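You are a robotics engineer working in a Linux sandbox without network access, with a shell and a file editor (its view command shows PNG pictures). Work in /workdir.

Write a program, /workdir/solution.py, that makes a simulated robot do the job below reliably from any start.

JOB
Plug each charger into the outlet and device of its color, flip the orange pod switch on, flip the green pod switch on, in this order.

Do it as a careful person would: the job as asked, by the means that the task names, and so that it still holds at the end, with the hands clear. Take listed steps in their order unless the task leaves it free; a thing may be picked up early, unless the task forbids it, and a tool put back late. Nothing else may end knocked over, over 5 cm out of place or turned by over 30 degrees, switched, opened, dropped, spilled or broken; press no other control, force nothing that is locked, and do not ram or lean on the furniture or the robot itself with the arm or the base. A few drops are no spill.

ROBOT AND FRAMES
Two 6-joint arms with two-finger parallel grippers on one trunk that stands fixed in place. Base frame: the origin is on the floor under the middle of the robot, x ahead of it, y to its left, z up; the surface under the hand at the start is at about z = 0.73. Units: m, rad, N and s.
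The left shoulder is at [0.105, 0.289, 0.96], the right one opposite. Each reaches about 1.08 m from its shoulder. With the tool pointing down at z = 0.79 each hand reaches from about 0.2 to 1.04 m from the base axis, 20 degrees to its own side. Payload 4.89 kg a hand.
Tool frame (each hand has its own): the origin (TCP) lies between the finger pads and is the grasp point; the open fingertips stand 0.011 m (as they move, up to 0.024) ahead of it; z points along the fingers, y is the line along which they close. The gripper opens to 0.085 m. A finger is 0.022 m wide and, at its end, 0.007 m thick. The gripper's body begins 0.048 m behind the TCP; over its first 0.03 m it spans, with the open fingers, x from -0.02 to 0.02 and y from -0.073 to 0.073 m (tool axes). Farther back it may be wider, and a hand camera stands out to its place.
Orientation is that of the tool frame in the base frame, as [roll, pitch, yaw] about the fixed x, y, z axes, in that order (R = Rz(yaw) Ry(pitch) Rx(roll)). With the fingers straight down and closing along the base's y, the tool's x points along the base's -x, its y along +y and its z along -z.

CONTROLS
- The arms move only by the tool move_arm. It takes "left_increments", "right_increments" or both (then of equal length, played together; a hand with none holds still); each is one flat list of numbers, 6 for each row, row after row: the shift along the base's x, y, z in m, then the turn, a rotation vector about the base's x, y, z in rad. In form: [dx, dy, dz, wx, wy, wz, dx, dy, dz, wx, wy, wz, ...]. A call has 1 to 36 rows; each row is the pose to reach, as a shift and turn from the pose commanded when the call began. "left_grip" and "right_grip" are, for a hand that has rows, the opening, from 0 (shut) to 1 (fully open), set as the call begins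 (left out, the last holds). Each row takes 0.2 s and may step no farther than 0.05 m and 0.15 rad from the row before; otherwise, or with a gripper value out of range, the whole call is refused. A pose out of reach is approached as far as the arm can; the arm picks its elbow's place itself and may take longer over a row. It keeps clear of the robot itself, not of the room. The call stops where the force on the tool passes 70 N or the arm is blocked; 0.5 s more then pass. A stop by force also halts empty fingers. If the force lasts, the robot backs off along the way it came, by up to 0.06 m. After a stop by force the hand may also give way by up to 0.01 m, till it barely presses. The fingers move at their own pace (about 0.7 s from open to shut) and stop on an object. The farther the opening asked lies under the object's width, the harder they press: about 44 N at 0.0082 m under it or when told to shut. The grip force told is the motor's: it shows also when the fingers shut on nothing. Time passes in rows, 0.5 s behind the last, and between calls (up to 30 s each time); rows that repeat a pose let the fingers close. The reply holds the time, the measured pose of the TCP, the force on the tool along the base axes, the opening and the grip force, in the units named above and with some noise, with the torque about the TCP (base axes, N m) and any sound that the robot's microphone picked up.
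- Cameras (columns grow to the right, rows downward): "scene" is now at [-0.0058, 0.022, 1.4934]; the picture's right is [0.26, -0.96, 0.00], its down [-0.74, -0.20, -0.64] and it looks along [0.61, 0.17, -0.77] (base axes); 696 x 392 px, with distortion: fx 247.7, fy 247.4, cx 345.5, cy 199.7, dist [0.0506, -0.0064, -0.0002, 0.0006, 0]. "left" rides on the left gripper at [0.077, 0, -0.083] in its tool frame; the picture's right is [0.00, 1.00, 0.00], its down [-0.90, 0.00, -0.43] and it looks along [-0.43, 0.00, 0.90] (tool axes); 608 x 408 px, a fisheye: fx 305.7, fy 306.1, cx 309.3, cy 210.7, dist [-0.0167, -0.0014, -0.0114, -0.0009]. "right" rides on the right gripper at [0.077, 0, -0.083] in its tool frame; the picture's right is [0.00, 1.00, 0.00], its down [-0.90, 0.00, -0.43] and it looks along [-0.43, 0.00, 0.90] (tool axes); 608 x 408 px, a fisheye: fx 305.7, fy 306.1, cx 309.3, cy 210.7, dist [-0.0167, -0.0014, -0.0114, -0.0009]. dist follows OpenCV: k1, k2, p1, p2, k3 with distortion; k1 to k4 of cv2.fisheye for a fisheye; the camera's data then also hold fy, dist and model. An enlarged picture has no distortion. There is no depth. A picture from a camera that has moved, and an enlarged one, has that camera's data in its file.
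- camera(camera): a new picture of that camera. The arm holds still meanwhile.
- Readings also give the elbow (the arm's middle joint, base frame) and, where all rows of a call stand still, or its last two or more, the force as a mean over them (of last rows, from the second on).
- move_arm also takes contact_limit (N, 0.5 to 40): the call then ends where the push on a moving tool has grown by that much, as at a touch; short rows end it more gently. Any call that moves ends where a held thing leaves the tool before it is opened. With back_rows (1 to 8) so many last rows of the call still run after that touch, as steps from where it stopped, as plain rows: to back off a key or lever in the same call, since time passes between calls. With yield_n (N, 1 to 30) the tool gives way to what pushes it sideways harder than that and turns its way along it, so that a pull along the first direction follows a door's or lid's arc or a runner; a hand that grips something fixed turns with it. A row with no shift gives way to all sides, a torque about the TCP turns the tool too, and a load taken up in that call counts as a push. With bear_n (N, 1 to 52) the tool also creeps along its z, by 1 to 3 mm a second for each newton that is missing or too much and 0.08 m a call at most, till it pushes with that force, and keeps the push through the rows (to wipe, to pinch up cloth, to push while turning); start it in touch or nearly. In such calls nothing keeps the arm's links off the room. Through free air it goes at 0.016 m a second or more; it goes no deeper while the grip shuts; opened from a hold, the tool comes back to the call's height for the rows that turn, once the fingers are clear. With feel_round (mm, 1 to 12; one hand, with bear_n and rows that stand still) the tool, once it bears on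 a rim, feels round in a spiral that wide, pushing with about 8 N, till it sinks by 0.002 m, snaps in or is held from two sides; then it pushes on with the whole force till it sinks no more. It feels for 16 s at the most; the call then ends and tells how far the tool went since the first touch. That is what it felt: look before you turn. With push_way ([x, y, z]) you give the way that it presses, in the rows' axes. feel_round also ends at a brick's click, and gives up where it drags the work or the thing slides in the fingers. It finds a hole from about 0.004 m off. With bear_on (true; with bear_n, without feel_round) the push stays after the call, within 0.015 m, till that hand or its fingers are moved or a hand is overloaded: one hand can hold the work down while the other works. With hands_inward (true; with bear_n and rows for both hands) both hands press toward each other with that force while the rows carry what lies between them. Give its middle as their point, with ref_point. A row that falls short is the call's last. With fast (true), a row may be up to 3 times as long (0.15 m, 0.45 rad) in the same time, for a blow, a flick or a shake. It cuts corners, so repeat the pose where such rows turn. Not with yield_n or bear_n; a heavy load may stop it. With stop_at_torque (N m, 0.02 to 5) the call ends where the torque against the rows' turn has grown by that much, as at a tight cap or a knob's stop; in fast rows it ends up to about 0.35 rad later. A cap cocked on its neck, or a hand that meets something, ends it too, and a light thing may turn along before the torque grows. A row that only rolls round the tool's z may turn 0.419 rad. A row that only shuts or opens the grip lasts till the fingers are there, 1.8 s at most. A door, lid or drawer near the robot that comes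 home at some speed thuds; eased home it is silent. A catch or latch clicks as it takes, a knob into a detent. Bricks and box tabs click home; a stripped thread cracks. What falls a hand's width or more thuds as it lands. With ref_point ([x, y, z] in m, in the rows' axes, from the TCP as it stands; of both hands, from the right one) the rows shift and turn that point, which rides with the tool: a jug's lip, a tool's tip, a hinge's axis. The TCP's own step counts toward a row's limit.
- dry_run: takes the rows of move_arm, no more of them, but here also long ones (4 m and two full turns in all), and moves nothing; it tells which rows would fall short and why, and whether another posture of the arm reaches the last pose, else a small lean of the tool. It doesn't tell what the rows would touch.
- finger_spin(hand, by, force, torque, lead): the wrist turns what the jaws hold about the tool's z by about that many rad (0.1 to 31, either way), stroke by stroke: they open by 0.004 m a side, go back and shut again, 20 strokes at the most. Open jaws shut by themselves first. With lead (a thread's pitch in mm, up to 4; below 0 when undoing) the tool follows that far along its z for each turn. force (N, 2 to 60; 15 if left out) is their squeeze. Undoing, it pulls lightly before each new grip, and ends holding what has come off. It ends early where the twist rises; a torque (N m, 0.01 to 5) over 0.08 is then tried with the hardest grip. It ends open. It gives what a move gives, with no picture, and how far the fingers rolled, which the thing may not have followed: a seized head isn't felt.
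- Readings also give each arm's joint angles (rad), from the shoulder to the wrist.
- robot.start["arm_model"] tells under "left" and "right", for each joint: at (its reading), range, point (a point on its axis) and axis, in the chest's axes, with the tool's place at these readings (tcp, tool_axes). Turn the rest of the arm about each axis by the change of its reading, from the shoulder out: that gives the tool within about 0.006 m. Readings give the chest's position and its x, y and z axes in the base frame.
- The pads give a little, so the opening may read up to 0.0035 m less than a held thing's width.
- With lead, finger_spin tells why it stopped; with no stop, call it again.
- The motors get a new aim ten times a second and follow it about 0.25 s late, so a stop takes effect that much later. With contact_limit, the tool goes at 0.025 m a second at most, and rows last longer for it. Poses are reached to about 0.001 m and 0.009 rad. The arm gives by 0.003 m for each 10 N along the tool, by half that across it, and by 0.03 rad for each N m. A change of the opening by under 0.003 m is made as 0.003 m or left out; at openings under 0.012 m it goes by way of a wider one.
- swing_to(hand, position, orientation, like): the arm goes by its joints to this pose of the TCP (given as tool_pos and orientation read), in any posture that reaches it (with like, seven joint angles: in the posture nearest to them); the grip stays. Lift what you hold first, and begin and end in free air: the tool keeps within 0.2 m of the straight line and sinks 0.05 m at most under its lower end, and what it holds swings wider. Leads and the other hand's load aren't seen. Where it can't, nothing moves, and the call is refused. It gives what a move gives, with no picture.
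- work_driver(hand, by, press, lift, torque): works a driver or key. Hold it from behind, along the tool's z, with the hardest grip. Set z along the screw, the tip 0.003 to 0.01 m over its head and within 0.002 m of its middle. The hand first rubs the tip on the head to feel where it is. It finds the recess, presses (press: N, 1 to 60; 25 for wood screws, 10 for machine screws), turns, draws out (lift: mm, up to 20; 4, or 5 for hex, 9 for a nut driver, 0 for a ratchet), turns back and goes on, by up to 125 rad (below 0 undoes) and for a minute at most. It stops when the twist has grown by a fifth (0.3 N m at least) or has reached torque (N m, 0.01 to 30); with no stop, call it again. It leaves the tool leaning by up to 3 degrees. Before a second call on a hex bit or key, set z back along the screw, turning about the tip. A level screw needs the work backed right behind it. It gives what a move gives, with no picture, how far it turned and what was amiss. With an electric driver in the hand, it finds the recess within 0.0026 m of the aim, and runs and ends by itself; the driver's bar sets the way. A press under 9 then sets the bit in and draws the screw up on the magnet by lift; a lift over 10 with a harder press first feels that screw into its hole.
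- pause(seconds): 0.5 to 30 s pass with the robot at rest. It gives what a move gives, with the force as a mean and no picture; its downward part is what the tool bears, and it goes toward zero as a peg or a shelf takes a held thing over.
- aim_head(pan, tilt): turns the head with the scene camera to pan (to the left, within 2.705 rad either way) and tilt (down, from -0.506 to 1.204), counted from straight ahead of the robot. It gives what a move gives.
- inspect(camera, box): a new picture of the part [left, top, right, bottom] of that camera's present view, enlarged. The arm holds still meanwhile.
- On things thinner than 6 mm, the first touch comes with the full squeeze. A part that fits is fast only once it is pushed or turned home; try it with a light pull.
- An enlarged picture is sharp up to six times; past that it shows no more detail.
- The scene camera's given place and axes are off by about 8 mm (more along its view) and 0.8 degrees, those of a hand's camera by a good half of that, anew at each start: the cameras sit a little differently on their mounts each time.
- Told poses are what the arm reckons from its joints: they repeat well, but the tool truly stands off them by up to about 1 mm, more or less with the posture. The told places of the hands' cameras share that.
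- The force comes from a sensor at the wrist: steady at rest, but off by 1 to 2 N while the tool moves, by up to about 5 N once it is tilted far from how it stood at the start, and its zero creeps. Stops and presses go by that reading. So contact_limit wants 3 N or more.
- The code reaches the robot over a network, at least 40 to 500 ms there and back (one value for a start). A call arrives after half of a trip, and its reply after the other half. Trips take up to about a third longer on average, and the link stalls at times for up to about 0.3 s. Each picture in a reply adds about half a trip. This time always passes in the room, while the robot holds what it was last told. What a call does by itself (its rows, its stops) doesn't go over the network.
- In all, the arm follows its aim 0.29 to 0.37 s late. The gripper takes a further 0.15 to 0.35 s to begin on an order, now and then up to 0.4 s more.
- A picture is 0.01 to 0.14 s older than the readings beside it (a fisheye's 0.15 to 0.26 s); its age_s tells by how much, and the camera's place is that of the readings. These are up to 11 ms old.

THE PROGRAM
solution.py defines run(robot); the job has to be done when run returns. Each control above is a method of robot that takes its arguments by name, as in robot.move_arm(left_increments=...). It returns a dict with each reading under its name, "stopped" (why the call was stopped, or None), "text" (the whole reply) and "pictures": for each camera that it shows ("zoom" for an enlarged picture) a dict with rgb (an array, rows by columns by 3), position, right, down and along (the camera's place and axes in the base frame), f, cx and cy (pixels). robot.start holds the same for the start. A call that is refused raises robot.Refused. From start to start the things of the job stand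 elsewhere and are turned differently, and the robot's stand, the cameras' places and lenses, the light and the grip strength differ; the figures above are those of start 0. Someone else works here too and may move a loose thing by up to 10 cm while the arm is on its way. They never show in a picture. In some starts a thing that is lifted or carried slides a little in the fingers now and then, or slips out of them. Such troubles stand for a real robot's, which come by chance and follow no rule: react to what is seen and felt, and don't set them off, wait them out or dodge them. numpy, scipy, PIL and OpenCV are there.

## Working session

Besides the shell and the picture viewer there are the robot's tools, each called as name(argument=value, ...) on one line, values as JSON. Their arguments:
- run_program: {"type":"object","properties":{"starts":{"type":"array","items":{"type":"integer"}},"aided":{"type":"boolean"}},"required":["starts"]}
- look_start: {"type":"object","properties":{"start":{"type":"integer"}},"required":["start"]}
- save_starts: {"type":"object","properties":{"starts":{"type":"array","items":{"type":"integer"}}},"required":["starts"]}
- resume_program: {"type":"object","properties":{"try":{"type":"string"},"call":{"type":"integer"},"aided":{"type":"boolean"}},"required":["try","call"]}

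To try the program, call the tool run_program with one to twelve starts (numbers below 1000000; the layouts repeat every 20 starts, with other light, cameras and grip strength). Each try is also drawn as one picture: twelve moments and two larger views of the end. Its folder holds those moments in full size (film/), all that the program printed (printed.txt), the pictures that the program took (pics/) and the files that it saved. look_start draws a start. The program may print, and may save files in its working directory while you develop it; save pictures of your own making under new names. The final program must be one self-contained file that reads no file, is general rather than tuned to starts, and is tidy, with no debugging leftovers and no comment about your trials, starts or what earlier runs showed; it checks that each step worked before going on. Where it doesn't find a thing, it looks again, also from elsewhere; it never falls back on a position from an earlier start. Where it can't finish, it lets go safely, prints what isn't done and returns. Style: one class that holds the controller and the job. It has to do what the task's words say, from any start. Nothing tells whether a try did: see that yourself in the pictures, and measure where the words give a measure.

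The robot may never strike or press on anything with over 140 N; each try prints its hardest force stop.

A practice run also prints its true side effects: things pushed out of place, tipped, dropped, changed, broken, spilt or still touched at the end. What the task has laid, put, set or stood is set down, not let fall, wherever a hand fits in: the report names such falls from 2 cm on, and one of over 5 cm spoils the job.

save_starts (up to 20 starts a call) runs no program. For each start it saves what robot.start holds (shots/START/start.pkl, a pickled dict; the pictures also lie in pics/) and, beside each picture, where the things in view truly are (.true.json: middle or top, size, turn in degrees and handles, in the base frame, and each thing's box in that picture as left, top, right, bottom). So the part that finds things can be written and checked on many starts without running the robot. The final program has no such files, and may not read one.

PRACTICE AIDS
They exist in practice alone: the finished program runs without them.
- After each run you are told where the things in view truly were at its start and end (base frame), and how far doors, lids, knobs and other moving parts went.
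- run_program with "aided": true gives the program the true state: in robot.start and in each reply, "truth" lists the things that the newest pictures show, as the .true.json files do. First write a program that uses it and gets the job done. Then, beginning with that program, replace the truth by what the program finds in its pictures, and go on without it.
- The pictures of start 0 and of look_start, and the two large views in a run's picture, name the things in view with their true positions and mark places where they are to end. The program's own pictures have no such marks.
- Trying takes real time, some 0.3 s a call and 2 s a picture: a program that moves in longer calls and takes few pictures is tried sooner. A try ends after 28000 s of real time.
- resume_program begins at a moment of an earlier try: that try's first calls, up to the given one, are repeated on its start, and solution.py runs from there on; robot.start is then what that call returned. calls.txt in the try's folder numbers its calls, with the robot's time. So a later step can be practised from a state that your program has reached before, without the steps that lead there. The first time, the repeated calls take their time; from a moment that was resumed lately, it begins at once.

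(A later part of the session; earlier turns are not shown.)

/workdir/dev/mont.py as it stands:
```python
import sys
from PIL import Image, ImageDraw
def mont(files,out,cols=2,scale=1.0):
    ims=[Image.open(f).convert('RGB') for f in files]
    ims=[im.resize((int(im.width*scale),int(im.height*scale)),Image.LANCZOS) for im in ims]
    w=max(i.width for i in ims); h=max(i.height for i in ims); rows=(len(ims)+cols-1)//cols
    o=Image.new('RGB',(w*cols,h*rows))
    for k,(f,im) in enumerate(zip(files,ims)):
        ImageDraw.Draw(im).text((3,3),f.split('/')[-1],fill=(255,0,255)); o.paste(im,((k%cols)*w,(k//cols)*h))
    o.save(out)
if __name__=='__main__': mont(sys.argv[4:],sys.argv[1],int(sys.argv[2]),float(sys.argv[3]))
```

```bash
cd /workdir; cat src/c_find.py
```

```text
    # ------------------------------------------------------------------ finding things

    @staticmethod
    def peaks(scores, gap, count):
        """The indices of the highest local maxima of a score image, best first."""
        tops = (scores >= cv2.dilate(scores, np.ones((gap, gap), np.uint8))) & (scores > 0.02)
        found = []
        for index in sorted(zip(*np.nonzero(tops)), key=lambda index: -scores[index]):
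            if all(np.abs(np.subtract(index, other)).max() > gap // 2 for other in found):
                found.append(index)
                if len(found) == count:
                    break
        return found

    def in_view(self, shot, points):
        """Whether points lie in the sharp middle of a wide shot, clear of the fingers."""
        pixels = self.project(shot, points)
        return (np.linalg.norm(pixels - shot.centre, axis=-1) < 270) & (pixels[..., 1] > 12) & (pixels[..., 1] < 268)

    def find_row(self, shots, score):
        """Three things, one of each colour, that stand in a row facing the robot.

        score(shot, colour, places) rates a grid of places on the table. Returns their rough places.
        """
        places = self.grid(np.arange(0.45, 1.0, 0.003), np.arange(-0.4, 0.9, 0.003), [self.table])[:, :, 0]
        visible = [self.in_view(shot, places + [0, 0, 0.04])
                   & (np.linalg.norm(places - shot.camera[:3, 3], axis=-1) < 0.55)
                   & (places[..., 0] > shot.camera[0, 3] + 0.1) for shot in shots]
        options = []
        for colour in self.COLOURS:
            total = sum(np.maximum(score(shot, colour, places), 0) * view for shot, view in zip(shots, visible))
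            total = (total / (np.sum(visible, 0) + 0.5)).astype(np.float32)
            options.append([(total[index], places[index]) for index in self.peaks(total, 15, 5)])
        rows = []
        for row in itertools.product(*options):
            gaps = [abs(a[1] - b[1]) for a, b in itertools.combinations(row, 2)]
            if all(0.05 < gap[1] < 0.3 and gap[0] < 0.015 + 0.15 * gap[1] for gap in gaps):
                rows.append((np.prod([rating for rating, _ in row]), [place for _, place in row]))
        return dict(zip(self.COLOURS, max(rows, key=lambda row: row[0])[1])) if rows else None

    def outlet_score(self, shot, colour, places):
        """How much a place looks like the foot of an upright frame of this colour on white."""
        def tint(rise):
            return self.seen(shot, 'chroma', places + [0, 0, self.OUTLET_HEIGHT + rise])

        top, middle, bottom = (tint(rise) @ np.float32(self.HUES[colour]) for rise in (0.018, 0, -0.018))
        top, bottom = (cv2.dilate(cv2.blur(bar, (11, 1)), np.ones((3, 1), np.uint8)) for bar in (top, bottom))
        sides = cv2.dilate(cv2.blur(middle, (1, 5)), np.ones((1, 3), np.uint8))
        bars = np.sort([top, bottom, np.roll(sides, 7, 1), np.roll(sides, -7, 1)], 0)
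        white = np.exp(-(cv2.blur(np.linalg.norm(tint(0), axis=-1), (7, 3)) / 0.25) ** 2)
        return 4 * white * ((bars[0] + bars[1]) / 2 - cv2.blur(middle, (7, 3)))

    def device_score(self, shot, colour, places):
        """How much a place looks like the front of a block of this colour on a black holder."""
        low, high = (self.seen(shot, colour, places + [0, 0, rise]) for rise in (0.028, 0.042))
        block = np.roll(cv2.blur(np.minimum(low, high), (7, 7)), -3, 0)
        holder = cv2.blur(self.seen(shot, 'black', places + [0.02, 0, 0.012]), (41, 13))
        return (block - np.roll(block, 8, 0)) * np.minimum(3 * holder, 1)

    def part_size(self, kind, on_side):
        size = self.SHAPES[kind].size
        return size[[0, 2, 1]] if on_side else size

    def match_part(self, shot, colour, kind, near):
        """The best of many poses for a part lying near a place, and its rating."""
        shape = self.SHAPES[kind]
        half = shape.size / 2
        step = half[1] / 4
        inside = self.grid(np.linspace(-0.8, 0.8, 7) * half[0], np.linspace(-0.6, 0.6, 3) * half[1]).reshape(-1, 2)
        beside = self.grid(np.linspace(-0.8, 0.8, 5) * half[0], np.array([-1, 1]) * (half[1] + 0.005)).reshape(-1, 2)
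        around = np.r_[beside, self.grid([half[0] + 0.005], np.array([-0.6, 0, 0.6]) * half[1])[0]]
        sleeve = np.c_[-half[0] - shape.sleeve * np.array([0.45, 0.65, 0.85]), np.zeros(3)]
        lead = np.c_[-half[0] - shape.sleeve - np.array([0.006, 0.010]), np.zeros(2)]
        trials = self.grid(near[0] + step * np.arange(-3, 4), near[1] + step * np.arange(-3, 4),
                           np.radians(np.arange(-180, 180, 7.5))).reshape(-1, 1, 3)
        cos, sin = np.cos(trials[..., 2]), np.sin(trials[..., 2])

        def values(name, points, height):
            x = trials[..., 0] + cos * points[:, 0] - sin * points[:, 1]
            y = trials[..., 1] + sin * points[:, 0] + cos * points[:, 1]
            return self.seen(shot, name, np.stack([x, y, np.full_like(x, self.table + height)], -1))

        def filled(points):
            return np.minimum(*(values(colour, points, share * shape.size[2]) for share in (0.15, 0.85))).mean(1)

        body = filled(inside) - filled(around)
        tail = (values('black', sleeve, half[2]) * (1 - values(colour, sleeve, half[2]))).mean(1)
        tail = tail + 0.5 * values(colour, lead, 0.8 * half[2]).mean(1)
        alone = 1 - values(colour, 1.8 * around, half[2]).mean(1)
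        wood = np.maximum(*(values('wood', 1.6 * beside, height) for height in (0, shape.size[2]))).mean(1)
        ratings = body * alone ** 2 * (1 + 0.5 * tail) * (0.3 + 0.7 * wood)
        x, y, yaw = trials[np.argmax(ratings), 0]
        return self.pose([x, y, self.table + half[2]], yaw), float(ratings.max())

    def spot_part(self, shot, colour, kind, around, span):
        """Rated poses at which the shot may show the part lying, within span of a place."""
        size = self.SHAPES[kind].size
        step = size[1] / 7
        offsets = np.arange(-span, span, step)
        places = self.grid(around[0] + offsets, around[1] + offsets, [self.table])[:, :, 0]
        foot = np.minimum(*(self.seen(shot, colour, places + [0, 0, share * size[2]]) for share in (0.15, 0.85)))
        blobs = cv2.GaussianBlur(foot, (0, 0), 2.5) - cv2.GaussianBlur(foot, (0, 0), 8)
        if shot.lens is not None:
            blobs *= self.in_view(shot, places + [0, 0, size[2] / 2])
        blobs *= self.open_table(places)
        return [self.match_part(shot, colour, kind, places[index])
                for index in self.peaks(blobs, 11, 3) if blobs[index] > 0.15]

    def part_outlines(self, shot, colour, kind, on_side=False):
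        """What fit needs of a part: its coloured body and its black sleeve."""
        shape = self.SHAPES[kind]
        back = -shape.size[0] / 2
        maps = self.maps(shot)

        def clear_of_sleeve(points, _):
            return (points[:, 0] > 0) | (abs(points[:, 1]) > 1.5 * shape.sleeve_radius)

        def clear_of_body_and_lead(points, _):
            return (points[:, 0] < back - 0.6 * shape.sleeve) & (abs(points[:, 1]) > 0.7 * shape.sleeve_radius)

        return [(shot, maps[colour], self.rounded_box(self.part_size(kind, on_side), shape.radius), clear_of_sleeve),
                (shot, -maps['level'], self.rod(back - shape.sleeve, back, shape.sleeve_radius), clear_of_body_and_lead)]

    def fit_lying(self, shot, colour, kind, rough):
        """The exact pose of a part on the table, how well it fits, and whether it lies on its side."""
        results = []
        for on_side in (False, True) if kind == 'charger' else (False,):
            start = self.pose([*rough[:2, 3], self.table + self.part_size(kind, on_side)[2] / 2], self.yaw_of(rough))

            def place(values):
                return start @ self.pose([values[0], values[1], 0], values[2])

            values, quality = self.fit(self.part_outlines(shot, colour, kind, on_side), place,
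                                       [0.005, 0.005, 0.2], (24, 14, 8, 4))
            results.append(SimpleNamespace(pose=place(values), quality=quality, on_side=on_side))
        return max(results, key=lambda result: result.quality)

    def fit_part(self, shot, colour, kind, start, spread, reaches):
        """The pose of a part that is near start, and how well it fits."""
        def place(values):
            return start @ self.pose(values[:3], *values[3:])

        values, quality = self.fit(self.part_outlines(shot, colour, kind), place, spread, reaches)
        return place(values), quality

    def face_grid(self, frame, across, up, step):
        """Points on the upright plane through a frame's origin, rows running upward."""
        return self.apply(frame, self.grid([0], np.arange(-across, across, step), np.arange(-up, up, step))[0]
                          .transpose(1, 0, 2))

    def fit_outlet(self, shots, colour, rough):
        """The middle of an outlet, from its frame and its two slots, and how well they fit."""
        def everywhere(points, _):
            return np.ones(len(points), bool)

        def plate(size, radius):
            return self.rounded_box([2 * radius, *size], radius) * [0, 1, 1]

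        outlines = []
        for shot in shots:
            tint = self.maps(shot)['chroma'] @ np.float32(self.HUES[colour])
            outlines += [(shot, tint, plate(self.OUTLET_FRAME, 0.004), everywhere),
                         (shot, -tint, plate(self.OUTLET_FRAME - 0.008, 0.001), everywhere)]

        def place(values):
            return rough @ self.pose(values[:3], values[3])

        values, quality = self.fit(outlines, place, [0.01, 0.01, 0.005, 0.1], (70, 50, 30, 15, 8, 4))
        return place(values), quality

    def port_image(self, shot, colour):
        """An image that is bright on a device's coloured shell and dark on what is set into it."""
        maps = self.maps(shot)
        return maps[colour] * np.sqrt(maps['level'])

    def spot_ports(self, shot, colour, rough, across):
        """Places on a device's front, best first, where a round hole is set into its colour."""
        step = 0.00025
        points = self.face_grid(rough, across, 0.025, step)
        shell = self.sample(self.port_image(shot, colour), self.project(shot, points))
        hole = cv2.GaussianBlur(shell, (0, 0), 0.0012 / step)
        shell = cv2.GaussianBlur(shell, (0, 0), 0.0005 / step)
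        turns = np.linspace(0, 2 * np.pi, 12, endpoint=False)
        ring = np.sort([np.roll(shell, np.round(0.005 / step * np.array([np.cos(a), np.sin(a)])).astype(int), (0, 1))
                        for a in turns], 0)[:3].mean(0)
        scores = (ring - hole) / (ring + 2)
        return [points[index] for index in self.peaks(scores, 31, 3) if scores[index] > 0.25]

    def fit_port(self, shots, colour, rough):
        """The middle of a round port, and how well it fits."""
        outlines = [(shot, -self.port_image(shot, colour), self.rod(0, 0, 0.003),
                     lambda points, _: np.ones(len(points), bool)) for shot in shots]

        def place(values):
            return rough @ self.pose(values[:3]) @ np.diag([1, 1 + values[3], 1 + values[3], 1])

        values, quality = self.fit(outlines, place, [0.005, 0.005, 0.005, 0.2], (14, 8, 4))
        return rough @ self.pose(values[:3]), quality

    @staticmethod
    def triangulate(shots, points):
        """Where the sight lines from each shot through its point meet, and by how much they miss."""
        origins = [shot.camera[:3, 3] for shot in shots]
        ways = [(point - origin) / np.linalg.norm(point - origin) for point, origin in zip(points, origins)]
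        across = [np.eye(3) - np.outer(way, way) for way in ways]
        meeting = np.linalg.solve(sum(across), sum(a @ origin for a, origin in zip(across, origins)))
        return meeting, max(np.linalg.norm(a @ (meeting - origin)) for a, origin in zip(across, origins))

    def spot_knobs(self, shot, colour, pod_top):
        """Places on a pod's top, best first, where a small black block stands."""
        step = 0.00025
        points = self.apply(pod_top, self.grid(np.arange(-0.03, 0.03, step), np.arange(-0.025, 0.025, step),
                                               [self.KNOB[2] / 2])[:, :, 0])
        level, shell = (self.seen(shot, name, points) for name in ('level', colour))
        knob = cv2.blur(level * (1 + shell), (15, 21))
        sides = np.minimum(*(np.roll(cv2.blur(level * shell, (9, 21)), shift, 1) for shift in (-18, 18)))
        scores = (sides - knob) / (sides + 20)
        return [points[index] for index in self.peaks(scores, 31, 3) if scores[index] > 0.15]

    def fit_knob(self, shots, rough):
        """The middle of a switch's knob, and how well it fits."""
        outlines = [(shot, -self.maps(shot)['level'], self.rounded_box(self.KNOB, 0.0005),
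                     lambda points, _: np.ones(len(points), bool)) for shot in shots]
        values, quality = self.fit(outlines, lambda values: rough @ self.pose(values), [0.003] * 3, (14, 8, 4))
        return rough @ self.pose(values), quality
```

```bash
cd /workdir; cat src/d_move.py src/e_setup.py src/f_room.py
```

```text
    # ------------------------------------------------------------------ moving and looking

    def hand(self, side='left'):
        pose = self.pose(self.reading[side + '_tool_pos'])
        pose[:3, :3] = Rotation.from_euler('xyz', self.reading[side + '_orientation']).as_matrix() @ self.TOOL_TO_HAND
        return pose

    def force(self):
        return np.array(self.reading['left_ft_force'], float)

    def width(self):
        return float(self.reading['left_gripper_width'])

    def heard(self, sound):
        return any(line.startswith('heard') and sound in line for line in self.reading['text'].splitlines())

    def way_to(self, target, side='left'):
        now = self.hand(side)
        return target[:3, 3] - now[:3, 3], Rotation.from_matrix(target[:3, :3] @ now[:3, :3].T).as_rotvec()

    def shift(self, way=(0, 0, 0), turn=(0, 0, 0), opening=None, step=0.04, hold=0, side='left', **options):
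        """Moves the hand's commanded pose in a straight line. Returns whether it ran to its end."""
        count = int(np.ceil(max(np.linalg.norm(way) / step, np.linalg.norm(turn) / min(4 * step, 0.13), 1)))
        count = min(count, 36 - hold)
        rows = np.outer(np.minimum(np.arange(1, count + hold + 1) / count, 1), np.r_[way, turn])
        options[side + '_increments'] = rows.ravel().tolist()
        if opening is not None:
            options[side + '_grip'] = float(np.clip(opening / self.FULL_OPENING, 0, 1))
        self.reading = self.robot.move_arm(**options)
        return not self.reading['stopped']

    def go(self, target, side='left', **options):
        """Moves the hand through free air to a pose."""
        for _ in range(3):
            if not self.shift(*self.way_to(target, side), side=side, **options):
                raise RuntimeError(f"the arm was stopped: {self.reading['stopped']}")
            way, turn = self.way_to(target, side)
            if np.linalg.norm(way) < 0.003 and np.linalg.norm(turn) < 0.03:
                return
        raise RuntimeError('a pose is out of reach')

    def set_opening(self, opening):
        self.shift(opening=opening, hold=4)

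    def raised(self, pose, height):
        return self.pose([0, 0, height]) @ pose

    def travel(self, target, **options):
        """Takes the empty hand to a pose by a way that stays above all that is on the table."""
        now = self.hand()
        if now[2, 3] < self.table + self.HOVER - 0.01:
            self.go(self.raised(now, self.table + self.HOVER - now[2, 3]), step=0.02)
        if abs(self.yaw_of(target) - self.yaw_of(now)) > 2.8:
            self.go(self.pose((self.hand()[:3, 3] + target[:3, 3]) / 2))
        self.go(target, hold=2, **options)

    def look(self):
        self.reading = {**self.reading, **self.robot.camera(camera='left')}
        return self.shot_of(self.reading['pictures']['left'])

    def zoom(self, point, span):
        """An enlarged shot of all within span of a point."""
        lens = self.shot_of(self.robot.start['pictures']['left'])
        lens.camera = self.hand() @ self.mount(self.mount_error)
        size = np.array(lens.rgb.shape[1::-1]) - 1
        half = np.clip(lens.focal[0] * span / np.linalg.norm(point - lens.camera[:3, 3]), 50, size.min() / 2)
        middle = np.clip(self.project(lens, point), half, size - half)
        box = [int(value) for value in np.r_[middle - half, middle + half]]
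        self.reading = {**self.reading, **self.robot.inspect(camera='left', box=box)}
        return self.shot_of(self.reading['pictures']['zoom'])

    def look_down(self, x, y):
        """A wide shot of the table from above a place."""
        hand = self.pose(pitch=-0.3)
        hand[:3, 3] = [x, y, self.table + 0.32] - self.apply(hand, self.CAMERA_PLACE)
        self.travel(hand, opening=self.FULL_OPENING)
        return self.look()

    def look_from_both_sides(self, frame, back, span, apart=0.028):
        """Two enlarged shots of a frame's origin, with the hand turned as it will work there."""
        shots = []
        sides = (-1, 1) if self.apply(np.linalg.inv(frame), self.hand()[:3, 3])[1] < 0 else (1, -1)
        for side in sides:
            hand = frame @ self.pose([-back, side * apart, 0])
            hand[2, 3] = self.table + self.HOVER - 0.008
            self.travel(hand, opening=self.FULL_OPENING)
            shots.append(self.zoom(frame[:3, 3], span))
        return shots

    # ------------------------------------------------------------------ getting to know the place

    def calibrate(self):
        """Finds how the hand's camera really sits, from the fingers seen against the table."""
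        for x, y in ((0.33, 0.28), (0.28, 0.12), (0.28, 0.5), (0.42, 0.2)):
            self.travel(self.pose([x, y, self.table + 0.14]), opening=self.FULL_OPENING)
            shots, openings = [], []
            for opening, span in ((self.FULL_OPENING, 0.052), (0.028, 0.032)):
                self.set_opening(opening)
                shots.append(self.zoom(self.apply(self.hand(), [0, 0, -0.005]), span))
                openings.append(self.width())
            error, quality = self.fit_fingers(shots, openings)
            if quality > 0.7:
                self.mount_error = error
                return
        raise RuntimeError("the fingers can't be made out in the hand's camera")

    def viewpoints(self, round_):
        """Places to look down from. Each round has its own."""
        ahead, aside = ((0, 0), (0.07, 0.12), (-0.06, -0.12))[round_ % 3]
        return [(x + ahead, y + aside) for x, y in
                ((0.28, 0.3), (0.28, 0.55), (0.52, 0.55), (0.52, 0.3), (0.52, 0.05), (0.28, 0.05))]

    def locate_outlet(self, colour, rough):
        for back, apart in ((0.05, 0.028), (0.05, 0.035), (0.07, 0.02)):
            shots = self.look_from_both_sides(rough, back, 0.045, apart)
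            found, quality = self.fit_outlet(shots, colour, rough)
            if quality > 0.6:
                return found[:3, 3]
        raise RuntimeError(f'the {colour} outlet was not found')

    def locate_port(self, colour, rough):
        for back, apart in ((0.06, 0.015), (0.075, 0.03)):
            hand = rough @ self.pose([-back, apart - 0.015, 0])
            hand[2, 3] = self.table + self.HOVER
            self.travel(hand, opening=self.FULL_OPENING)
            for place in self.spot_ports(self.zoom(rough[:3, 3], 0.075), colour, rough, 0.07):
                near = self.pose(place, self.yaw_of(rough))
                shots = self.look_from_both_sides(near, back - 0.02, 0.028)
                for pair in itertools.product(*(self.spot_ports(shot, colour, near, 0.015) for shot in shots)):
                    meeting, miss = self.triangulate(shots, pair)
                    if miss < 0.001 and np.linalg.norm(meeting - place) < 0.03:
                        found, quality = self.fit_port(shots, colour, self.pose(meeting, self.yaw_of(rough)))
                        if quality > 0.6:
                            return found[:3, 3]
        raise RuntimeError(f'the port of the {colour} device was not found')

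    @staticmethod
    def facing(places):
        """The heading that meets a row of places squarely."""
        places = np.array(list(places))
        return -float(np.arctan(np.polyfit(places[:, 1], places[:, 0], 1)[0]))

    def locate_sockets(self, outlets, devices):
        """Measures the three outlets and the three ports from close by."""
        yaw = self.facing(outlets.values())
        found = {colour: self.locate_outlet(colour, self.pose(place + [0, 0, self.OUTLET_HEIGHT], yaw))
                 for colour, place in sorted(outlets.items(), key=lambda item: -item[1][1])}
        yaw = self.facing(found.values())
        self.table = float(np.median([place[2] for place in found.values()])) - self.OUTLET_HEIGHT
        self.sockets = {(colour, 'charger'): self.pose(place, yaw) for colour, place in found.items()}
        found = {colour: self.locate_port(colour, self.pose(place + [0, 0, 0.04], yaw))
                 for colour, place in sorted(devices.items(), key=lambda item: -item[1][1])}
        yaw = self.facing(found.values())
        self.sockets.update({(colour, 'plug'): self.pose(place, yaw) for colour, place in found.items()})

    def prepare(self):
        """Clears the right arm away, calibrates, and finds the sockets and the chargers."""
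        self.go(self.pose([0.42, -0.55, 1.1]), side='right')
        self.calibrate()
        for round_ in range(3):
            shots = [self.look_down(*place) for place in self.viewpoints(round_)]
            self.balance_colours(shots)
            outlets, devices = self.find_row(shots, self.outlet_score), self.find_row(shots, self.device_score)
            if outlets and devices:
                try:
                    self.locate_sockets(outlets, devices)
                except RuntimeError as trouble:
                    print(f'{trouble}; looking again')
                    continue
                for shot in shots:
                    self.note_parts(shot, [(colour, 'charger') for colour in self.COLOURS])
                return
        raise RuntimeError('the power strip and the holder were not both found')

    def open_table(self, places):
        """Whether a loose part can lie at these places: not on the fixtures or far behind them."""
        free = np.ones(places.shape[:-1], bool)
        for key, box in self.fixtures().items():
            local = self.apply(np.linalg.inv(box.pose), places)
            free &= (abs(local[..., :2]) > box.half).any(-1) & (local[..., 0] < box.half[0])
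        return free

    def note_parts(self, shot, parts):
        """Keeps, for each of these parts, the most convincing place where it has been seen lying."""
        for part in parts:
            for pose, rating in self.spot_part(shot, *part, shot.camera[:2, 3] + [0.15, 0], 0.28):
                doubted = any(np.linalg.norm(pose[:2, 3] - place) < 0.02 for place in self.decoys[part])
                rating *= 0.5 if doubted else 1
                if rating > (self.lying[part].rating if part in self.lying else 0.3):
                    self.lying[part] = SimpleNamespace(pose=pose, rating=rating, on_side=False)

    def search(self, parts, near):
        """Looks over the table, beginning near a place, until these parts have all been seen."""
        for part in parts:
            self.lying.pop(part, None)
        for round_ in range(3):
            places = [(near[0] - 0.16, near[1])] if round_ == 0 else []
            places += sorted(self.viewpoints(round_), key=lambda place: np.hypot(place[0] + 0.16 - near[0], place[1] - near[1]))
            for x, y in places:
                self.note_parts(self.look_down(max(x, 0.2), y), parts)
                if all(part in self.lying and self.lying[part].rating > 0.85 for part in parts):
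                    return
            if all(part in self.lying for part in parts):
                return
        missing = ', '.join(' '.join(part) for part in parts if part not in self.lying)
        raise RuntimeError(f'not found anywhere on the table: {missing}')

    # ------------------------------------------------------------------ room for the hand

    @staticmethod
    def box(pose, half, top):
        return SimpleNamespace(pose=pose, half=np.array(half), top=top)

    def home(self, part):
        """The pose of a part that is fully plugged in."""
        return self.sockets[part] @ self.pose([-self.SHAPES[part[1]].size[0] / 2, 0, 0])

    def fixtures(self):
        """The power strip and the holder as upright boxes, by the kind of part that they take."""
        boxes = {}
        for kind, depth, overhang, rise in (('charger', 0.05, 0.047, 0.024), ('plug', 0.06, 0.06, 0.011)):
            sockets = [self.sockets[colour, kind] for colour in self.COLOURS]
            across = [self.apply(np.linalg.inv(sockets[0]), socket[:3, 3])[1] for socket in sockets]
            middle = sockets[0] @ self.pose([depth / 2, (min(across) + max(across)) / 2, 0])
            boxes[kind] = self.box(middle, [depth / 2, np.ptp(across) / 2 + overhang],
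                                   max(socket[2, 3] for socket in sockets) + rise)
        return boxes

    def part_box(self, kind, pose):
        shape = self.SHAPES[kind]
        return self.box(pose, [shape.size[0] / 2 + shape.prongs, shape.size[2] / 2], pose[2, 3] + shape.size[2] / 2)

    def obstacles(self, but):
        """All that stands on the table as upright boxes, but for one part."""
        poses = {part: seen.pose for part, seen in self.lying.items()}
        poses.update({part: self.home(part) for part in self.seated})
        return [*self.fixtures().values(), *(self.part_box(part[1], pose) for part, pose in poses.items() if part != but)]

    def gap_to(self, boxes, points):
        """The smallest level distance from the points to a box that is high enough to meet them."""
        gap = np.inf
        for box in boxes:
            low = points[points[:, 2] < box.top + 0.002]
            if len(low):
                beyond = abs(self.apply(np.linalg.inv(box.pose), low)[:, :2]) - box.half
                gap = min(gap, (np.linalg.norm(np.maximum(beyond, 0), axis=1) + np.minimum(beyond.max(1), 0)).min())
        return gap

    def gripper_points(self, opening):
        """Points on the outside of the fingers and their links, in the hand's frame."""
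        points = []
        for rise, thickness, depth in ((0, 0.007, 0.011), (0.005, 0.013, 0.011), (0.036, 0.019, 0.02),
                                       (0.041, 0.031, 0.02), (0.05, 0.036, 0.02), (0.058, 0.042, 0.02),
                                       (0.07, 0.05, 0.02)):
            across = np.linspace(opening / 2, opening / 2 + thickness, 6)
            points.append(self.grid(np.linspace(-depth, depth, 5), np.r_[-across, across],
                                    [rise - self.fingertip(opening)]).reshape(-1, 3))
        return np.concatenate(points)

    def corridor(self, part):
        """The room in front of a socket that the hand and the part need to plug in."""
        shape = self.SHAPES[part[1]]
        length = shape.size[0] + shape.prongs + shape.sleeve + self.STANDOFF
        middle = self.sockets[part] @ self.pose([-length / 2, 0, 0])
        return self.box(middle, [length / 2, shape.size[1] / 2 + 0.02], np.inf)

    def footprint(self, kind, pose):
        half = self.part_box(kind, pose).half
        return self.apply(pose, self.grid(np.linspace(-1, 1, 9) * half[0], [-half[1], half[1]], [0]).reshape(-1, 3))

    def blockers(self, part):
        """The loose chargers that lie in front of this part's socket."""
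        return [other for other, seen in self.lying.items() if other != part and other[1] == 'charger'
                and self.gap_to([self.corridor(part)], self.footprint('charger', seen.pose)) < 0.003]

    def free_place(self, part, start, yaw):
        """The nearest pose on the table where the part is out of the way and easy to take."""
        kind = part[1]
        boxes = self.obstacles(part) + [self.corridor(other) for other in self.sockets
                                        if other not in self.seated and other != part]
        hand = self.gripper_points(self.SHAPES[kind].size[2] + 0.02)
        hand[:, 2] -= hand[:, 2].min()
        front = self.sockets[part][0, 3]
        places = self.grid(np.arange(front - 0.34, front - 0.07, 0.015), start[1] + np.arange(-0.12, 0.121, 0.015))
        best = None
        for place in sorted(places.reshape(-1, 2), key=lambda place: np.linalg.norm(place - start[:2])):
            pose = self.pose([*place, self.table], yaw)
            gap = self.gap_to(boxes, np.r_[self.apply(pose, hand), self.footprint(kind, pose)])
            if best is None or gap > best[0]:
                best = gap, pose
            if gap > 0.02:
                break
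        return best[1]
```

```bash
cd /workdir; cat src/g_pick.py src/h_plug.py src/i_switch.py src/z_run.py; cat dev/build.sh dev/tail.py
```

```text
    # ------------------------------------------------------------------ taking and carrying

    def hand_yaw(self, pose):
        """The hand's heading over a lying part: the part's own, or its reverse if the wrist can't."""
        yaw = self.yaw_of(pose)
        return yaw if abs(yaw) < 2.0 else yaw - np.copysign(np.pi, yaw)

    def examine(self, part):
        """Hovers squarely over a loose part, wherever it is by now, and measures how it lies."""
        colour, kind = part
        near = self.sockets[part][:3, 3] - [0.12, 0, 0]
        for _ in range(8):
            if part not in self.lying:
                self.search([part], near)
            rough = self.lying[part].pose
            near = rough[:3, 3]
            hover = self.pose([*near[:2], self.table + self.HOVER], self.hand_yaw(rough))
            self.travel(hover, opening=0.05)
            shot = self.zoom(near, 0.06)
            spotted = max(self.spot_part(shot, colour, kind, near, 0.05), key=lambda seen: seen[1], default=None)
            found = self.fit_lying(shot, colour, kind, spotted[0]) if spotted and spotted[1] > 0.5 else None
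            if found is None or found.quality < 0.45:
                self.decoys[part].append(near[:2])
                del self.lying[part]
                continue
            found.rating, found.shot = spotted[1], shot
            self.lying[part] = found
            if (np.linalg.norm(found.pose[:2, 3] - near[:2]) < 0.012
                    and abs(np.sin(self.yaw_of(found.pose) - self.yaw_of(hover))) < 0.2
                    and np.cos(self.hand_yaw(found.pose) - self.yaw_of(hover)) > 0):
                return found
        raise RuntimeError(f"the {colour} {kind} can't be made out from close by")

    def lead_under(self, shot, hand, opening, heights):
        """How much of the room that the fingers sweep at these heights shows a lead."""
        across = np.arange(opening / 2 - 0.003, opening / 2 + 0.007, 0.001)
        places = self.apply(hand, self.grid(np.arange(-0.012, 0.0121, 0.001), np.r_[-across, across], [0]))
        shares = []
        for height in heights:
            places[..., 2] = self.table + height
            shares.append(np.mean(np.max([self.seen(shot, colour, places) for colour in self.COLOURS], 0) > 0.6))
        return max(shares)

    def plan_grasp(self, part, seen):
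        """The best grasp that has room, or None. A firm one is good enough to plug in with."""
        size = self.part_size(part[1], seen.on_side)
        boxes = self.obstacles(part)
        yaw = self.hand_yaw(seen.pose)
        square = yaw == self.yaw_of(seen.pose) and not seen.on_side
        if part[1] == 'charger':
            options = itertools.product((-0.003, -0.010, 0.005, -0.018, 0.016), (0.0045, 0.010, 0.017, 0.024))
        else:
            options = itertools.product((-0.004, -0.009, 0.003, 0.009), (0.0015, 0.0045))
        grasps = []
        for (along, rise), slack in itertools.product(options, (0.011, 0.007)):
            opening = size[1] + slack
            hand = self.pose(self.apply(seen.pose, [along, 0, 0]), yaw)
            hand[2, 3] = self.table + rise + self.fingertip(size[1])
            if self.gap_to(boxes, self.apply(hand, self.gripper_points(opening))) < 0.003:
                continue
            firm = square and rise < 0.012 and -0.011 < along < size[0] / 2 - 0.014
            lead = self.lead_under(seen.shot, hand, opening, [0.002]) > 0.01
            cost = (10 * (not firm) + 3 * lead * (1 + (rise < 0.004))
                    + 100 * (abs(along + 0.0035) + rise) + (slack < 0.01))
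            grasps.append(SimpleNamespace(hand=hand, opening=opening, width=size[1], firm=firm, cost=cost))
        return min(grasps, key=lambda grasp: grasp.cost, default=None)

    def take(self, part, seen, grasp):
        """Comes down on a lying part and shuts the fingers on it."""
        self.go(self.raised(grasp.hand, self.table + self.HOVER - 0.008 - grasp.hand[2, 3]),
                opening=grasp.opening, hold=3)
        if not self.shift(*self.way_to(grasp.hand), step=0.01, contact_limit=6):
            raise RuntimeError('the fingers met something on their way down')
        self.held = SimpleNamespace(part=part, width=grasp.width, grip=np.linalg.inv(self.hand()) @ seen.pose)
        self.set_opening(0)
        if not -0.0035 < self.width() - grasp.width < 0.002:
            self.let_go()
            raise RuntimeError(f'the fingers shut on {1000 * self.width():.0f} mm')
        del self.lying[part]

    def let_go(self):
        self.set_opening(max(self.width(), self.held.width) + 0.009)
        self.held = None

    def check_held(self):
        if self.width() < 0.5 * self.held.width:
            part, self.held = self.held.part, None
            self.lying[part] = SimpleNamespace(pose=self.hand(), rating=0, on_side=False)
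            raise RuntimeError('it slipped out of the fingers')

    def carry(self, pose, step=0.02, hold=0):
        """Moves the held part through free air to a pose."""
        try:
            self.go(pose @ np.linalg.inv(self.held.grip), step=step, hold=hold)
        finally:
            self.check_held()

    def lift(self):
        now = self.hand() @ self.held.grip
        half = self.SHAPES[self.held.part[1]].size[2] / 2
        self.carry(self.raised(now, self.table + self.CARRY + half - now[2, 3]), step=0.01)
        return self.hand() @ self.held.grip

    def measure_grip(self):
        """Looks at how the held part sits in the fingers by now."""
        colour, kind = self.held.part
        shape = self.SHAPES[kind]
        aim = self.apply(self.hand() @ self.held.grip, [-0.3 * shape.sleeve, 0, 0])
        shot = self.zoom(aim, 0.5 * shape.size[0] + 0.012)
        self.check_held()
        start = shot.hand @ self.held.grip
        pose, quality = self.fit_part(shot, colour, kind, start, [0.005, 0.001, 0.005, 0.03, 0.15, 0.03],
                                      (60, 40, 25, 15, 8, 4))
        if quality < 0.4:
            raise RuntimeError("how it sits in the fingers can't be made out")
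        self.held.grip = np.linalg.inv(shot.hand) @ pose
        return shot.hand

    def set_down(self, yaw=None):
        """Puts the held part on a free place of the table and lets go of it."""
        part = self.held.part
        now = self.lift()
        place = self.free_place(part, now[:3, 3], self.yaw_of(now) if yaw is None else yaw)
        self.carry(self.raised(place, now[2, 3] - self.table))
        self.shift([0, 0, -self.CARRY - 0.01], step=0.005, contact_limit=4)
        self.lying[part] = SimpleNamespace(pose=self.hand() @ self.held.grip, rating=1, on_side=False)
        self.let_go()

    # ------------------------------------------------------------------ plugging in

    def before_socket(self, part, gap):
        """The part's pose with its prongs' tips this far in front of the socket."""
        return self.home(part) @ self.pose([-self.SHAPES[part[1]].prongs - gap, 0, 0])

    def depth(self):
        """How far the held part's prongs are in its socket."""
        part = self.held.part
        return self.apply(np.linalg.inv(self.before_socket(part, 0)), (self.hand() @ self.held.grip)[:3, 3])[0]

    def bring(self):
        """Carries the held part to the front of its socket, around what is plugged in already."""
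        part = self.held.part
        now = self.lift()
        socket = self.sockets[part]
        start = self.apply(np.linalg.inv(socket), now[:3, 3])
        ready = self.apply(np.linalg.inv(socket), self.before_socket(part, 0.03)[:3, 3])
        lane = min(ready[0], -0.06)
        for other in self.seated:
            across = self.apply(np.linalg.inv(socket), self.sockets[other][:3, 3])[1]
            if min(start[1], 0) - 0.05 < across < max(start[1], 0) + 0.05:
                lane = min(lane, -self.corridor(other).half[0] * 2 - 0.04)
        if start[0] > lane:
            self.carry(self.pose(socket[:3, :3] @ [lane - start[0], 0, 0]) @ now)
        if lane < ready[0] - 0.01:
            self.carry(socket @ self.pose([lane, 0, start[2]]))
        self.carry(socket @ self.pose([ready[0], 0, start[2]]), hold=2)
        self.measure_grip()
        self.check_grip_serves()
        self.carry(self.raised(self.before_socket(part, self.STANDOFF), start[2]))

    def check_grip_serves(self):
        """The fingers must stay behind the part's front, cover enough of it and stand about upright."""
        half = self.SHAPES[self.held.part[1]].size / 2
        hand = np.linalg.inv(self.held.grip)
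        tips = self.apply(hand, [[0.011, 0, -self.fingertip(self.held.width)],
                                 [0.011, 0, 0.01 - self.fingertip(self.held.width)],
                                 [-0.011, 0, -self.fingertip(self.held.width)]])
        if (tips[:2, 0].max() > half[0] - 0.002 or tips[0, 0] < 0.012 - half[0] or tips[[0, 2], 2].mean() > 0.0005
                or tips[:, 2].min() < -half[2] - 0.008 or hand[2, 2] < np.cos(0.2)):
            raise RuntimeError('it has slid in the fingers')

    def line_up(self, offset):
        """Sets the prongs just in front of the socket, shifted across it by an offset."""
        target = self.before_socket(self.held.part, 0.003) @ self.pose([0, *offset])
        for _ in range(3):
            self.carry(target, step=0.008, hold=2)
            miss = self.apply(np.linalg.inv(target), (self.hand() @ self.held.grip)[:3, 3])
            if np.linalg.norm(miss[1:]) < 0.0004:
                return

    def find_socket(self):
        """Feels for the socket with a light push until the prongs go in. Returns the resting force."""
        part = self.held.part
        inward = self.sockets[part][:3, 0]
        for offset in self.PROBES:
            self.line_up(np.array(offset) * 0.0014)
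            rest = self.force()
            self.shift(inward * (0.006 - self.depth()), step=0.002, contact_limit=8)
            self.check_held()
            if self.depth() > 0.003:
                return rest
            self.shift(-inward * (0.003 + max(self.depth(), 0)))
        raise RuntimeError("the prongs don't find the socket")

    def push(self, way, rest, travel, limit):
        """Pushes along a way in short steps until something snaps. Returns whether it did."""
        start = self.hand()[:3, 3]
        for _ in range(25):
            left = travel - (self.hand()[:3, 3] - start) @ way
            if (rest - self.force()) @ way > limit or left < -0.003:
                break
            went = self.shift(way * np.clip(left / 2, 0.0015, 0.003))
            if self.heard('snap') or self.heard('click'):
                return True
            if not went:
                break
        return False

    def relax(self, rest):
        """Takes the load off the hand, so that it doesn't lurch when the fingers open."""
        for _ in range(5):
            load = self.force() - rest
            if np.linalg.norm(load) < 2.5:
                return
            self.shift(load / 4500, hold=1)

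    def insert(self):
        part = self.held.part
        rest = self.find_socket()
        snapped = self.push(self.sockets[part][:3, 0], rest, self.SHAPES[part[1]].prongs - self.depth(), 50)
        self.relax(rest)
        self.let_go()
        return snapped

    def gap_at_socket(self, part):
        """How far the part stands out of its socket, or None if it isn't in it."""
        home = self.home(part)
        self.travel(self.pose([*self.apply(home, [-0.01, 0, 0])[:2], self.table + self.HOVER + 0.01], self.yaw_of(home)),
                    opening=0.05)
        shot = self.zoom(home[:3, 3], 0.045)
        pose, quality = self.fit_part(shot, *part, home, [0.005, 0.0005, 0.0003, 0.03, 0.01, 0.01], (50, 30, 15, 8, 4))
        return -self.apply(np.linalg.inv(home), pose[:3, 3])[0] if quality > 0.4 else None

    def plug_in(self, part):
        """One try at a part. It may end with the part only moved to where it is easier to take."""
        seen = self.examine(part)
        grasp = self.plan_grasp(part, seen)
        if grasp is None:
            raise RuntimeError('there is no room for the fingers')
        self.take(part, seen, grasp)
        if not grasp.firm or self.blockers(part):
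            self.set_down()
            return
        self.measure_grip()
        self.bring()
        snapped = self.insert()
        gap = self.gap_at_socket(part)
        if snapped or gap is not None:
            self.seated.add(part)
            print(' '.join(part), 'is plugged in')

    def recover(self):
        """Ends a failed try with nothing in the hand."""
        if self.held and self.depth() > -self.STANDOFF - 0.005:
            self.shift(-self.sockets[self.held.part][:3, 0] * (self.depth() + 0.03), step=0.008)
        if self.held:
            self.set_down()

    def plug_all(self, kind):
        tries = dict.fromkeys(self.COLOURS, 0)
        while True:
            left = [(colour, kind) for colour in self.COLOURS if (colour, kind) not in self.seated]
            if not left:
                return
            unseen = [part for part in left if part not in self.lying]
            if unseen:
                self.search(unseen, self.sockets[unseen[0]][:3, 3] - [0.1, 0.05, 0])
            part = min(left, key=lambda part: (bool(self.blockers(part)), -self.lying[part].pose[0, 3]))
            tries[part[0]] += 1
            if tries[part[0]] > 6:
                raise RuntimeError(f"the {' '.join(part)} won't go in")
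            try:
                self.plug_in(self.blockers(part)[0] if self.blockers(part) else part)
            except RuntimeError as trouble:
                print(f"{' '.join(part)}: {trouble}; trying again")
                self.recover()

    # ------------------------------------------------------------------ the switches

    def locate_knob(self, colour):
        """The pose of a pod's knob, and whether it stands at the end of its slot nearest the plug."""
        port = self.sockets[colour, 'plug']
        top = port @ self.pose([0.025, 0, 0.010])
        for back, apart in ((0.0, 0.02), (0.015, 0.028), (-0.01, 0.015)):
            shots = self.look_from_both_sides(top, back, 0.032, apart)
            for pair in itertools.product(*(self.spot_knobs(shot, colour, top) for shot in shots)):
                meeting, miss = self.triangulate(shots, pair)
                if miss < 0.0015 and abs(meeting[2] - top[2, 3]) < 0.01:
                    knob, quality = self.fit_knob(shots, self.pose(meeting, self.yaw_of(port)))
                    if quality > 0.5:
                        ahead = self.apply(knob, self.grid([-0.0065, -0.0055, -0.0045], [-0.0007, 0, 0.0007],
                                                           [-self.KNOB[2] / 2]))
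                        return knob, np.mean([self.seen(shot, colour, ahead) for shot in shots]) > 0.4
        raise RuntimeError(f'the switch of the {colour} pod was not found')

    def switch_on(self, colour):
        """Slides a pod's knob toward its plug with the shut fingers."""
        for _ in range(4):
            knob, is_on = self.locate_knob(colour)
            if is_on:
                self.switched.append(colour)
                print(f'the {colour} pod is switched on')
                return
            behind = knob @ self.pose([self.KNOB[0] / 2 + 0.014, 0, self.fingertip(0) + 0.0013 - self.KNOB[2] / 2])
            self.go(self.raised(behind, 0.018), opening=0, hold=5)
            if self.shift(*self.way_to(behind), step=0.004, hold=1, contact_limit=4):
                rest = self.force()
                self.push(-knob[:3, 0], rest, 0.009, 45)
                self.shift(knob[:3, 0] * (0.003 + np.linalg.norm(self.force() - rest) / 3300), hold=1)
        raise RuntimeError(f"the switch of the {colour} pod won't go on")

    # ------------------------------------------------------------------ the job

    def run(self):
        try:
            self.prepare()
            self.plug_all('charger')
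            self.plug_all('plug')
            for colour in self.SWITCHES:
                self.switch_on(colour)
        except (RuntimeError, self.robot.Refused) as trouble:
            print(f'stopping: {trouble}')
        self.travel(self.pose([0.45, 0.35, self.table + 0.3]), opening=self.FULL_OPENING)


def run(robot):
    ChargingJob(robot).run()
#!/bin/bash
# build.sh final | dev [body file]
cd /workdir
if [ "$1" = final ]; then cat src/*.py > solution.py
else cat src/[a-y]_*.py dev/tail.py > solution.py
  if [ -n "$2" ]; then cat $2 >> solution.py; printf '\ndef run(robot): harness(robot,body)\n' >> solution.py; else printf '\ndef run(robot): harness(robot)\n' >> solution.py; fi
fi
python3 -c "import ast;ast.parse(open('solution.py').read())"; wc -l solution.py
# ---- development harness (not part of the final program)
import pickle, time, traceback, copy
class Spy:
    def __init__(s,r,log): s.r=r; s.log=log; s.start=r.start; s.Refused=r.Refused; s.n=0; s.pics=0
    def __getattr__(s,name):
        def call(**k):
            out=getattr(s.r,name)(**k); s.n+=1
            for p in out.get('pictures',{}).values(): p['n']=s.pics; s.pics+=1
            if name=='move_arm':
                inc=k.get('left_increments') or k.get('right_increments'); o={a:b for a,b in k.items() if 'increments' not in a}
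                extra=[l for l in out['text'].split('\n') if not l.startswith(('left','right','chest','head','t:'))]
                s.log(f"  #{s.n} t{out['t']:.0f} d{np.round(np.array(inc[-6:])*1e3,1).tolist()} {o or ''} p{out['left_tool_pos']} o{out['left_orientation']} F{out['left_ft_force']} w{out['left_gripper_width']} {out['stopped'] or ''} {extra or ''}")
            else: s.log(f"  #{s.n} {name} pic{s.pics-1}")
            return out
        return call
def brief(x,d=0):
    if isinstance(x,np.ndarray):
        if x.shape==(4,4):
            try: return f"<{np.round(x[:3,3]*1e3,1).tolist()} ypr{np.round(Rotation.from_matrix(x[:3,:3]).as_euler('xyz',degrees=True)[::-1],1).tolist()}>"
            except Exception: return '<?>'
        return str(np.round(x,4).tolist()) if x.size<10 else '[..]'
    if isinstance(x,SimpleNamespace): return f'pic{x.n}' if hasattr(x,'rgb') else '{'+' '.join(f'{k}={brief(v)}' for k,v in vars(x).items())+'}'
    if isinstance(x,(list,tuple)): return '('+' '.join(map(brief,x))+')'
    if isinstance(x,dict): return '{'+' '.join(f'{k}={brief(v)}' for k,v in x.items())+'}'
    if isinstance(x,(float,np.floating)): return f'{x:.4g}'
    return '.' if callable(x) else str(x)
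def strip(x):
    if isinstance(x,SimpleNamespace): return ('pic',x.n) if hasattr(x,'rgb') else SimpleNamespace(**{k:strip(v) for k,v in vars(x).items()})
    if isinstance(x,(list,tuple)): return type(x)(map(strip,x))
    return None if callable(x) else copy.deepcopy(x)
def harness(robot,body=None):
    f=open('log.txt','w'); rec=[]
    def log(t): f.write(t+'\n'); f.flush()
    global print
    import builtins
    def print(*a):
        t=' '.join(map(str,a)); log('PRINT '+t)
        if 'is plugged in' not in t and 'is switched on' not in t and 'are done' not in t: builtins.print(t)
    job=ChargingJob(Spy(robot,log))
    so=job.shot_of
    def shot_of(p): s=so(p); s.n=p.get('n',-1); return s
    job.shot_of=shot_of
    def wrap(name,keep):
        fn=getattr(job,name)
        def w(*a,**k):
            if not keep: log(f'> {name} {brief(a)}')
            out=fn(*a,**k)
            if keep:
                log(f'= {name} {brief(a)} -> {brief(out)}')
                rec.append(dict(name=name,args=strip(a),out=strip(out),mount=job.mount_error.copy(),cast=job.cast.copy(),table=job.table,sockets=dict(job.sockets),held=strip(job.held)))
            elif out is not None or job.held: log(f'< {name} {brief(out)} {brief(job.held) if job.held else ""}')
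            return out
        setattr(job,name,w)
    for n in dir(job):
        if n.startswith(('fit_','spot_ports','spot_knobs','find_row')): wrap(n,True)
    for n in 'examine plan_grasp take bring measure_grip find_socket push relax gap_at_socket set_down search switch_on locate_knob recover drag_out tip_over press_home'.split():
        if hasattr(job,n): wrap(n,False)
    try: (body or ChargingJob.run)(job)
    except Exception: print(traceback.format_exc()[-600:])
    log('sockets '+brief(job.sockets)+f' table {job.table:.4f} cpu {time.process_time():.0f}')
    builtins.print(f'seated {len(job.seated)} switched {job.switched}')
    pickle.dump(rec,open('rec.pkl','wb'))
```

```bash
cd /workdir; ls runs/; ls runs/008*/ runs/008*/film; cat dev/tb.py; cat dev/pic.py
```

```text
002_start0
003_start0
004_start0
005_start0
006_start20
006_start21
006_start22
006_start23
006_start24
006_start25
006_start26
006_start27
006_start28
006_start29
007_start30
007_start31
007_start32
007_start33
007_start34
007_start35
007_start36
007_start37
007_start38
007_start39
008_start41
runs/008_start41/:
calls.txt
film
film.png
log.txt
pics
printed.txt
rec.pkl
solution.py

runs/008_start41/film:
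00_0s.png
01_19s.png
02_32s.png
03_50s.png
04_68s.png
05_81s.png
06_100s.png
07_113s.png
08_132s.png
09_159s.png
10_178s.png
11_212s.png
"""offline test bed"""
import sys,glob,json,re,time; sys.path.insert(0,'/workdir/dev')
import numpy as np, cv2
from geo import load
from types import SimpleNamespace as NS
src=''.join(open(f).read() for f in sorted(glob.glob('/workdir/src/[a-y]_*.py')))
G={}; exec(compile(src,'core','exec'),G); CJ=G['ChargingJob']
def job():
    j=CJ.__new__(CJ); j.mount_error=np.zeros(6); j.cast=np.zeros(2); j.table=0.73; return j
def draw(j,shot,solids,col=(255,0,255),im=None):
    im=shot.rgb.astype(np.uint8).copy() if im is None else im
    for s in solids:
        P,_=j.outline(shot,s,4)
        for u,v in j.project(shot,P).round().astype(int):
            if 0<=v<im.shape[0] and 0<=u<im.shape[1]: im[v,u]=col
    return im
def save(ims,cols=3,out='/workdir/v/a.png',scale=1):
    h=max(i.shape[0] for i in ims); w=max(i.shape[1] for i in ims); rows=-(-len(ims)//cols); o=np.zeros((h*rows,w*cols,3),np.uint8)
    for k,i in enumerate(ims): o[k//cols*h:k//cols*h+i.shape[0],k%cols*w:k%cols*w+i.shape[1]]=i
    cv2.imwrite(out,cv2.resize(o,None,fx=scale,fy=scale,interpolation=cv2.INTER_AREA)[...,::-1])
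import sys,glob; sys.path.insert(0,'/workdir/dev')
from mont import mont
d=glob.glob(f'/workdir/runs/{sys.argv[1]}*')[0]; F=[f for f in sorted(glob.glob(d+'/pics/*.png')) if '/000_' not in f]
mont([F[int(i)] for i in sys.argv[4:]],'/workdir/v/a.png',int(sys.argv[2]),float(sys.argv[3]))
```

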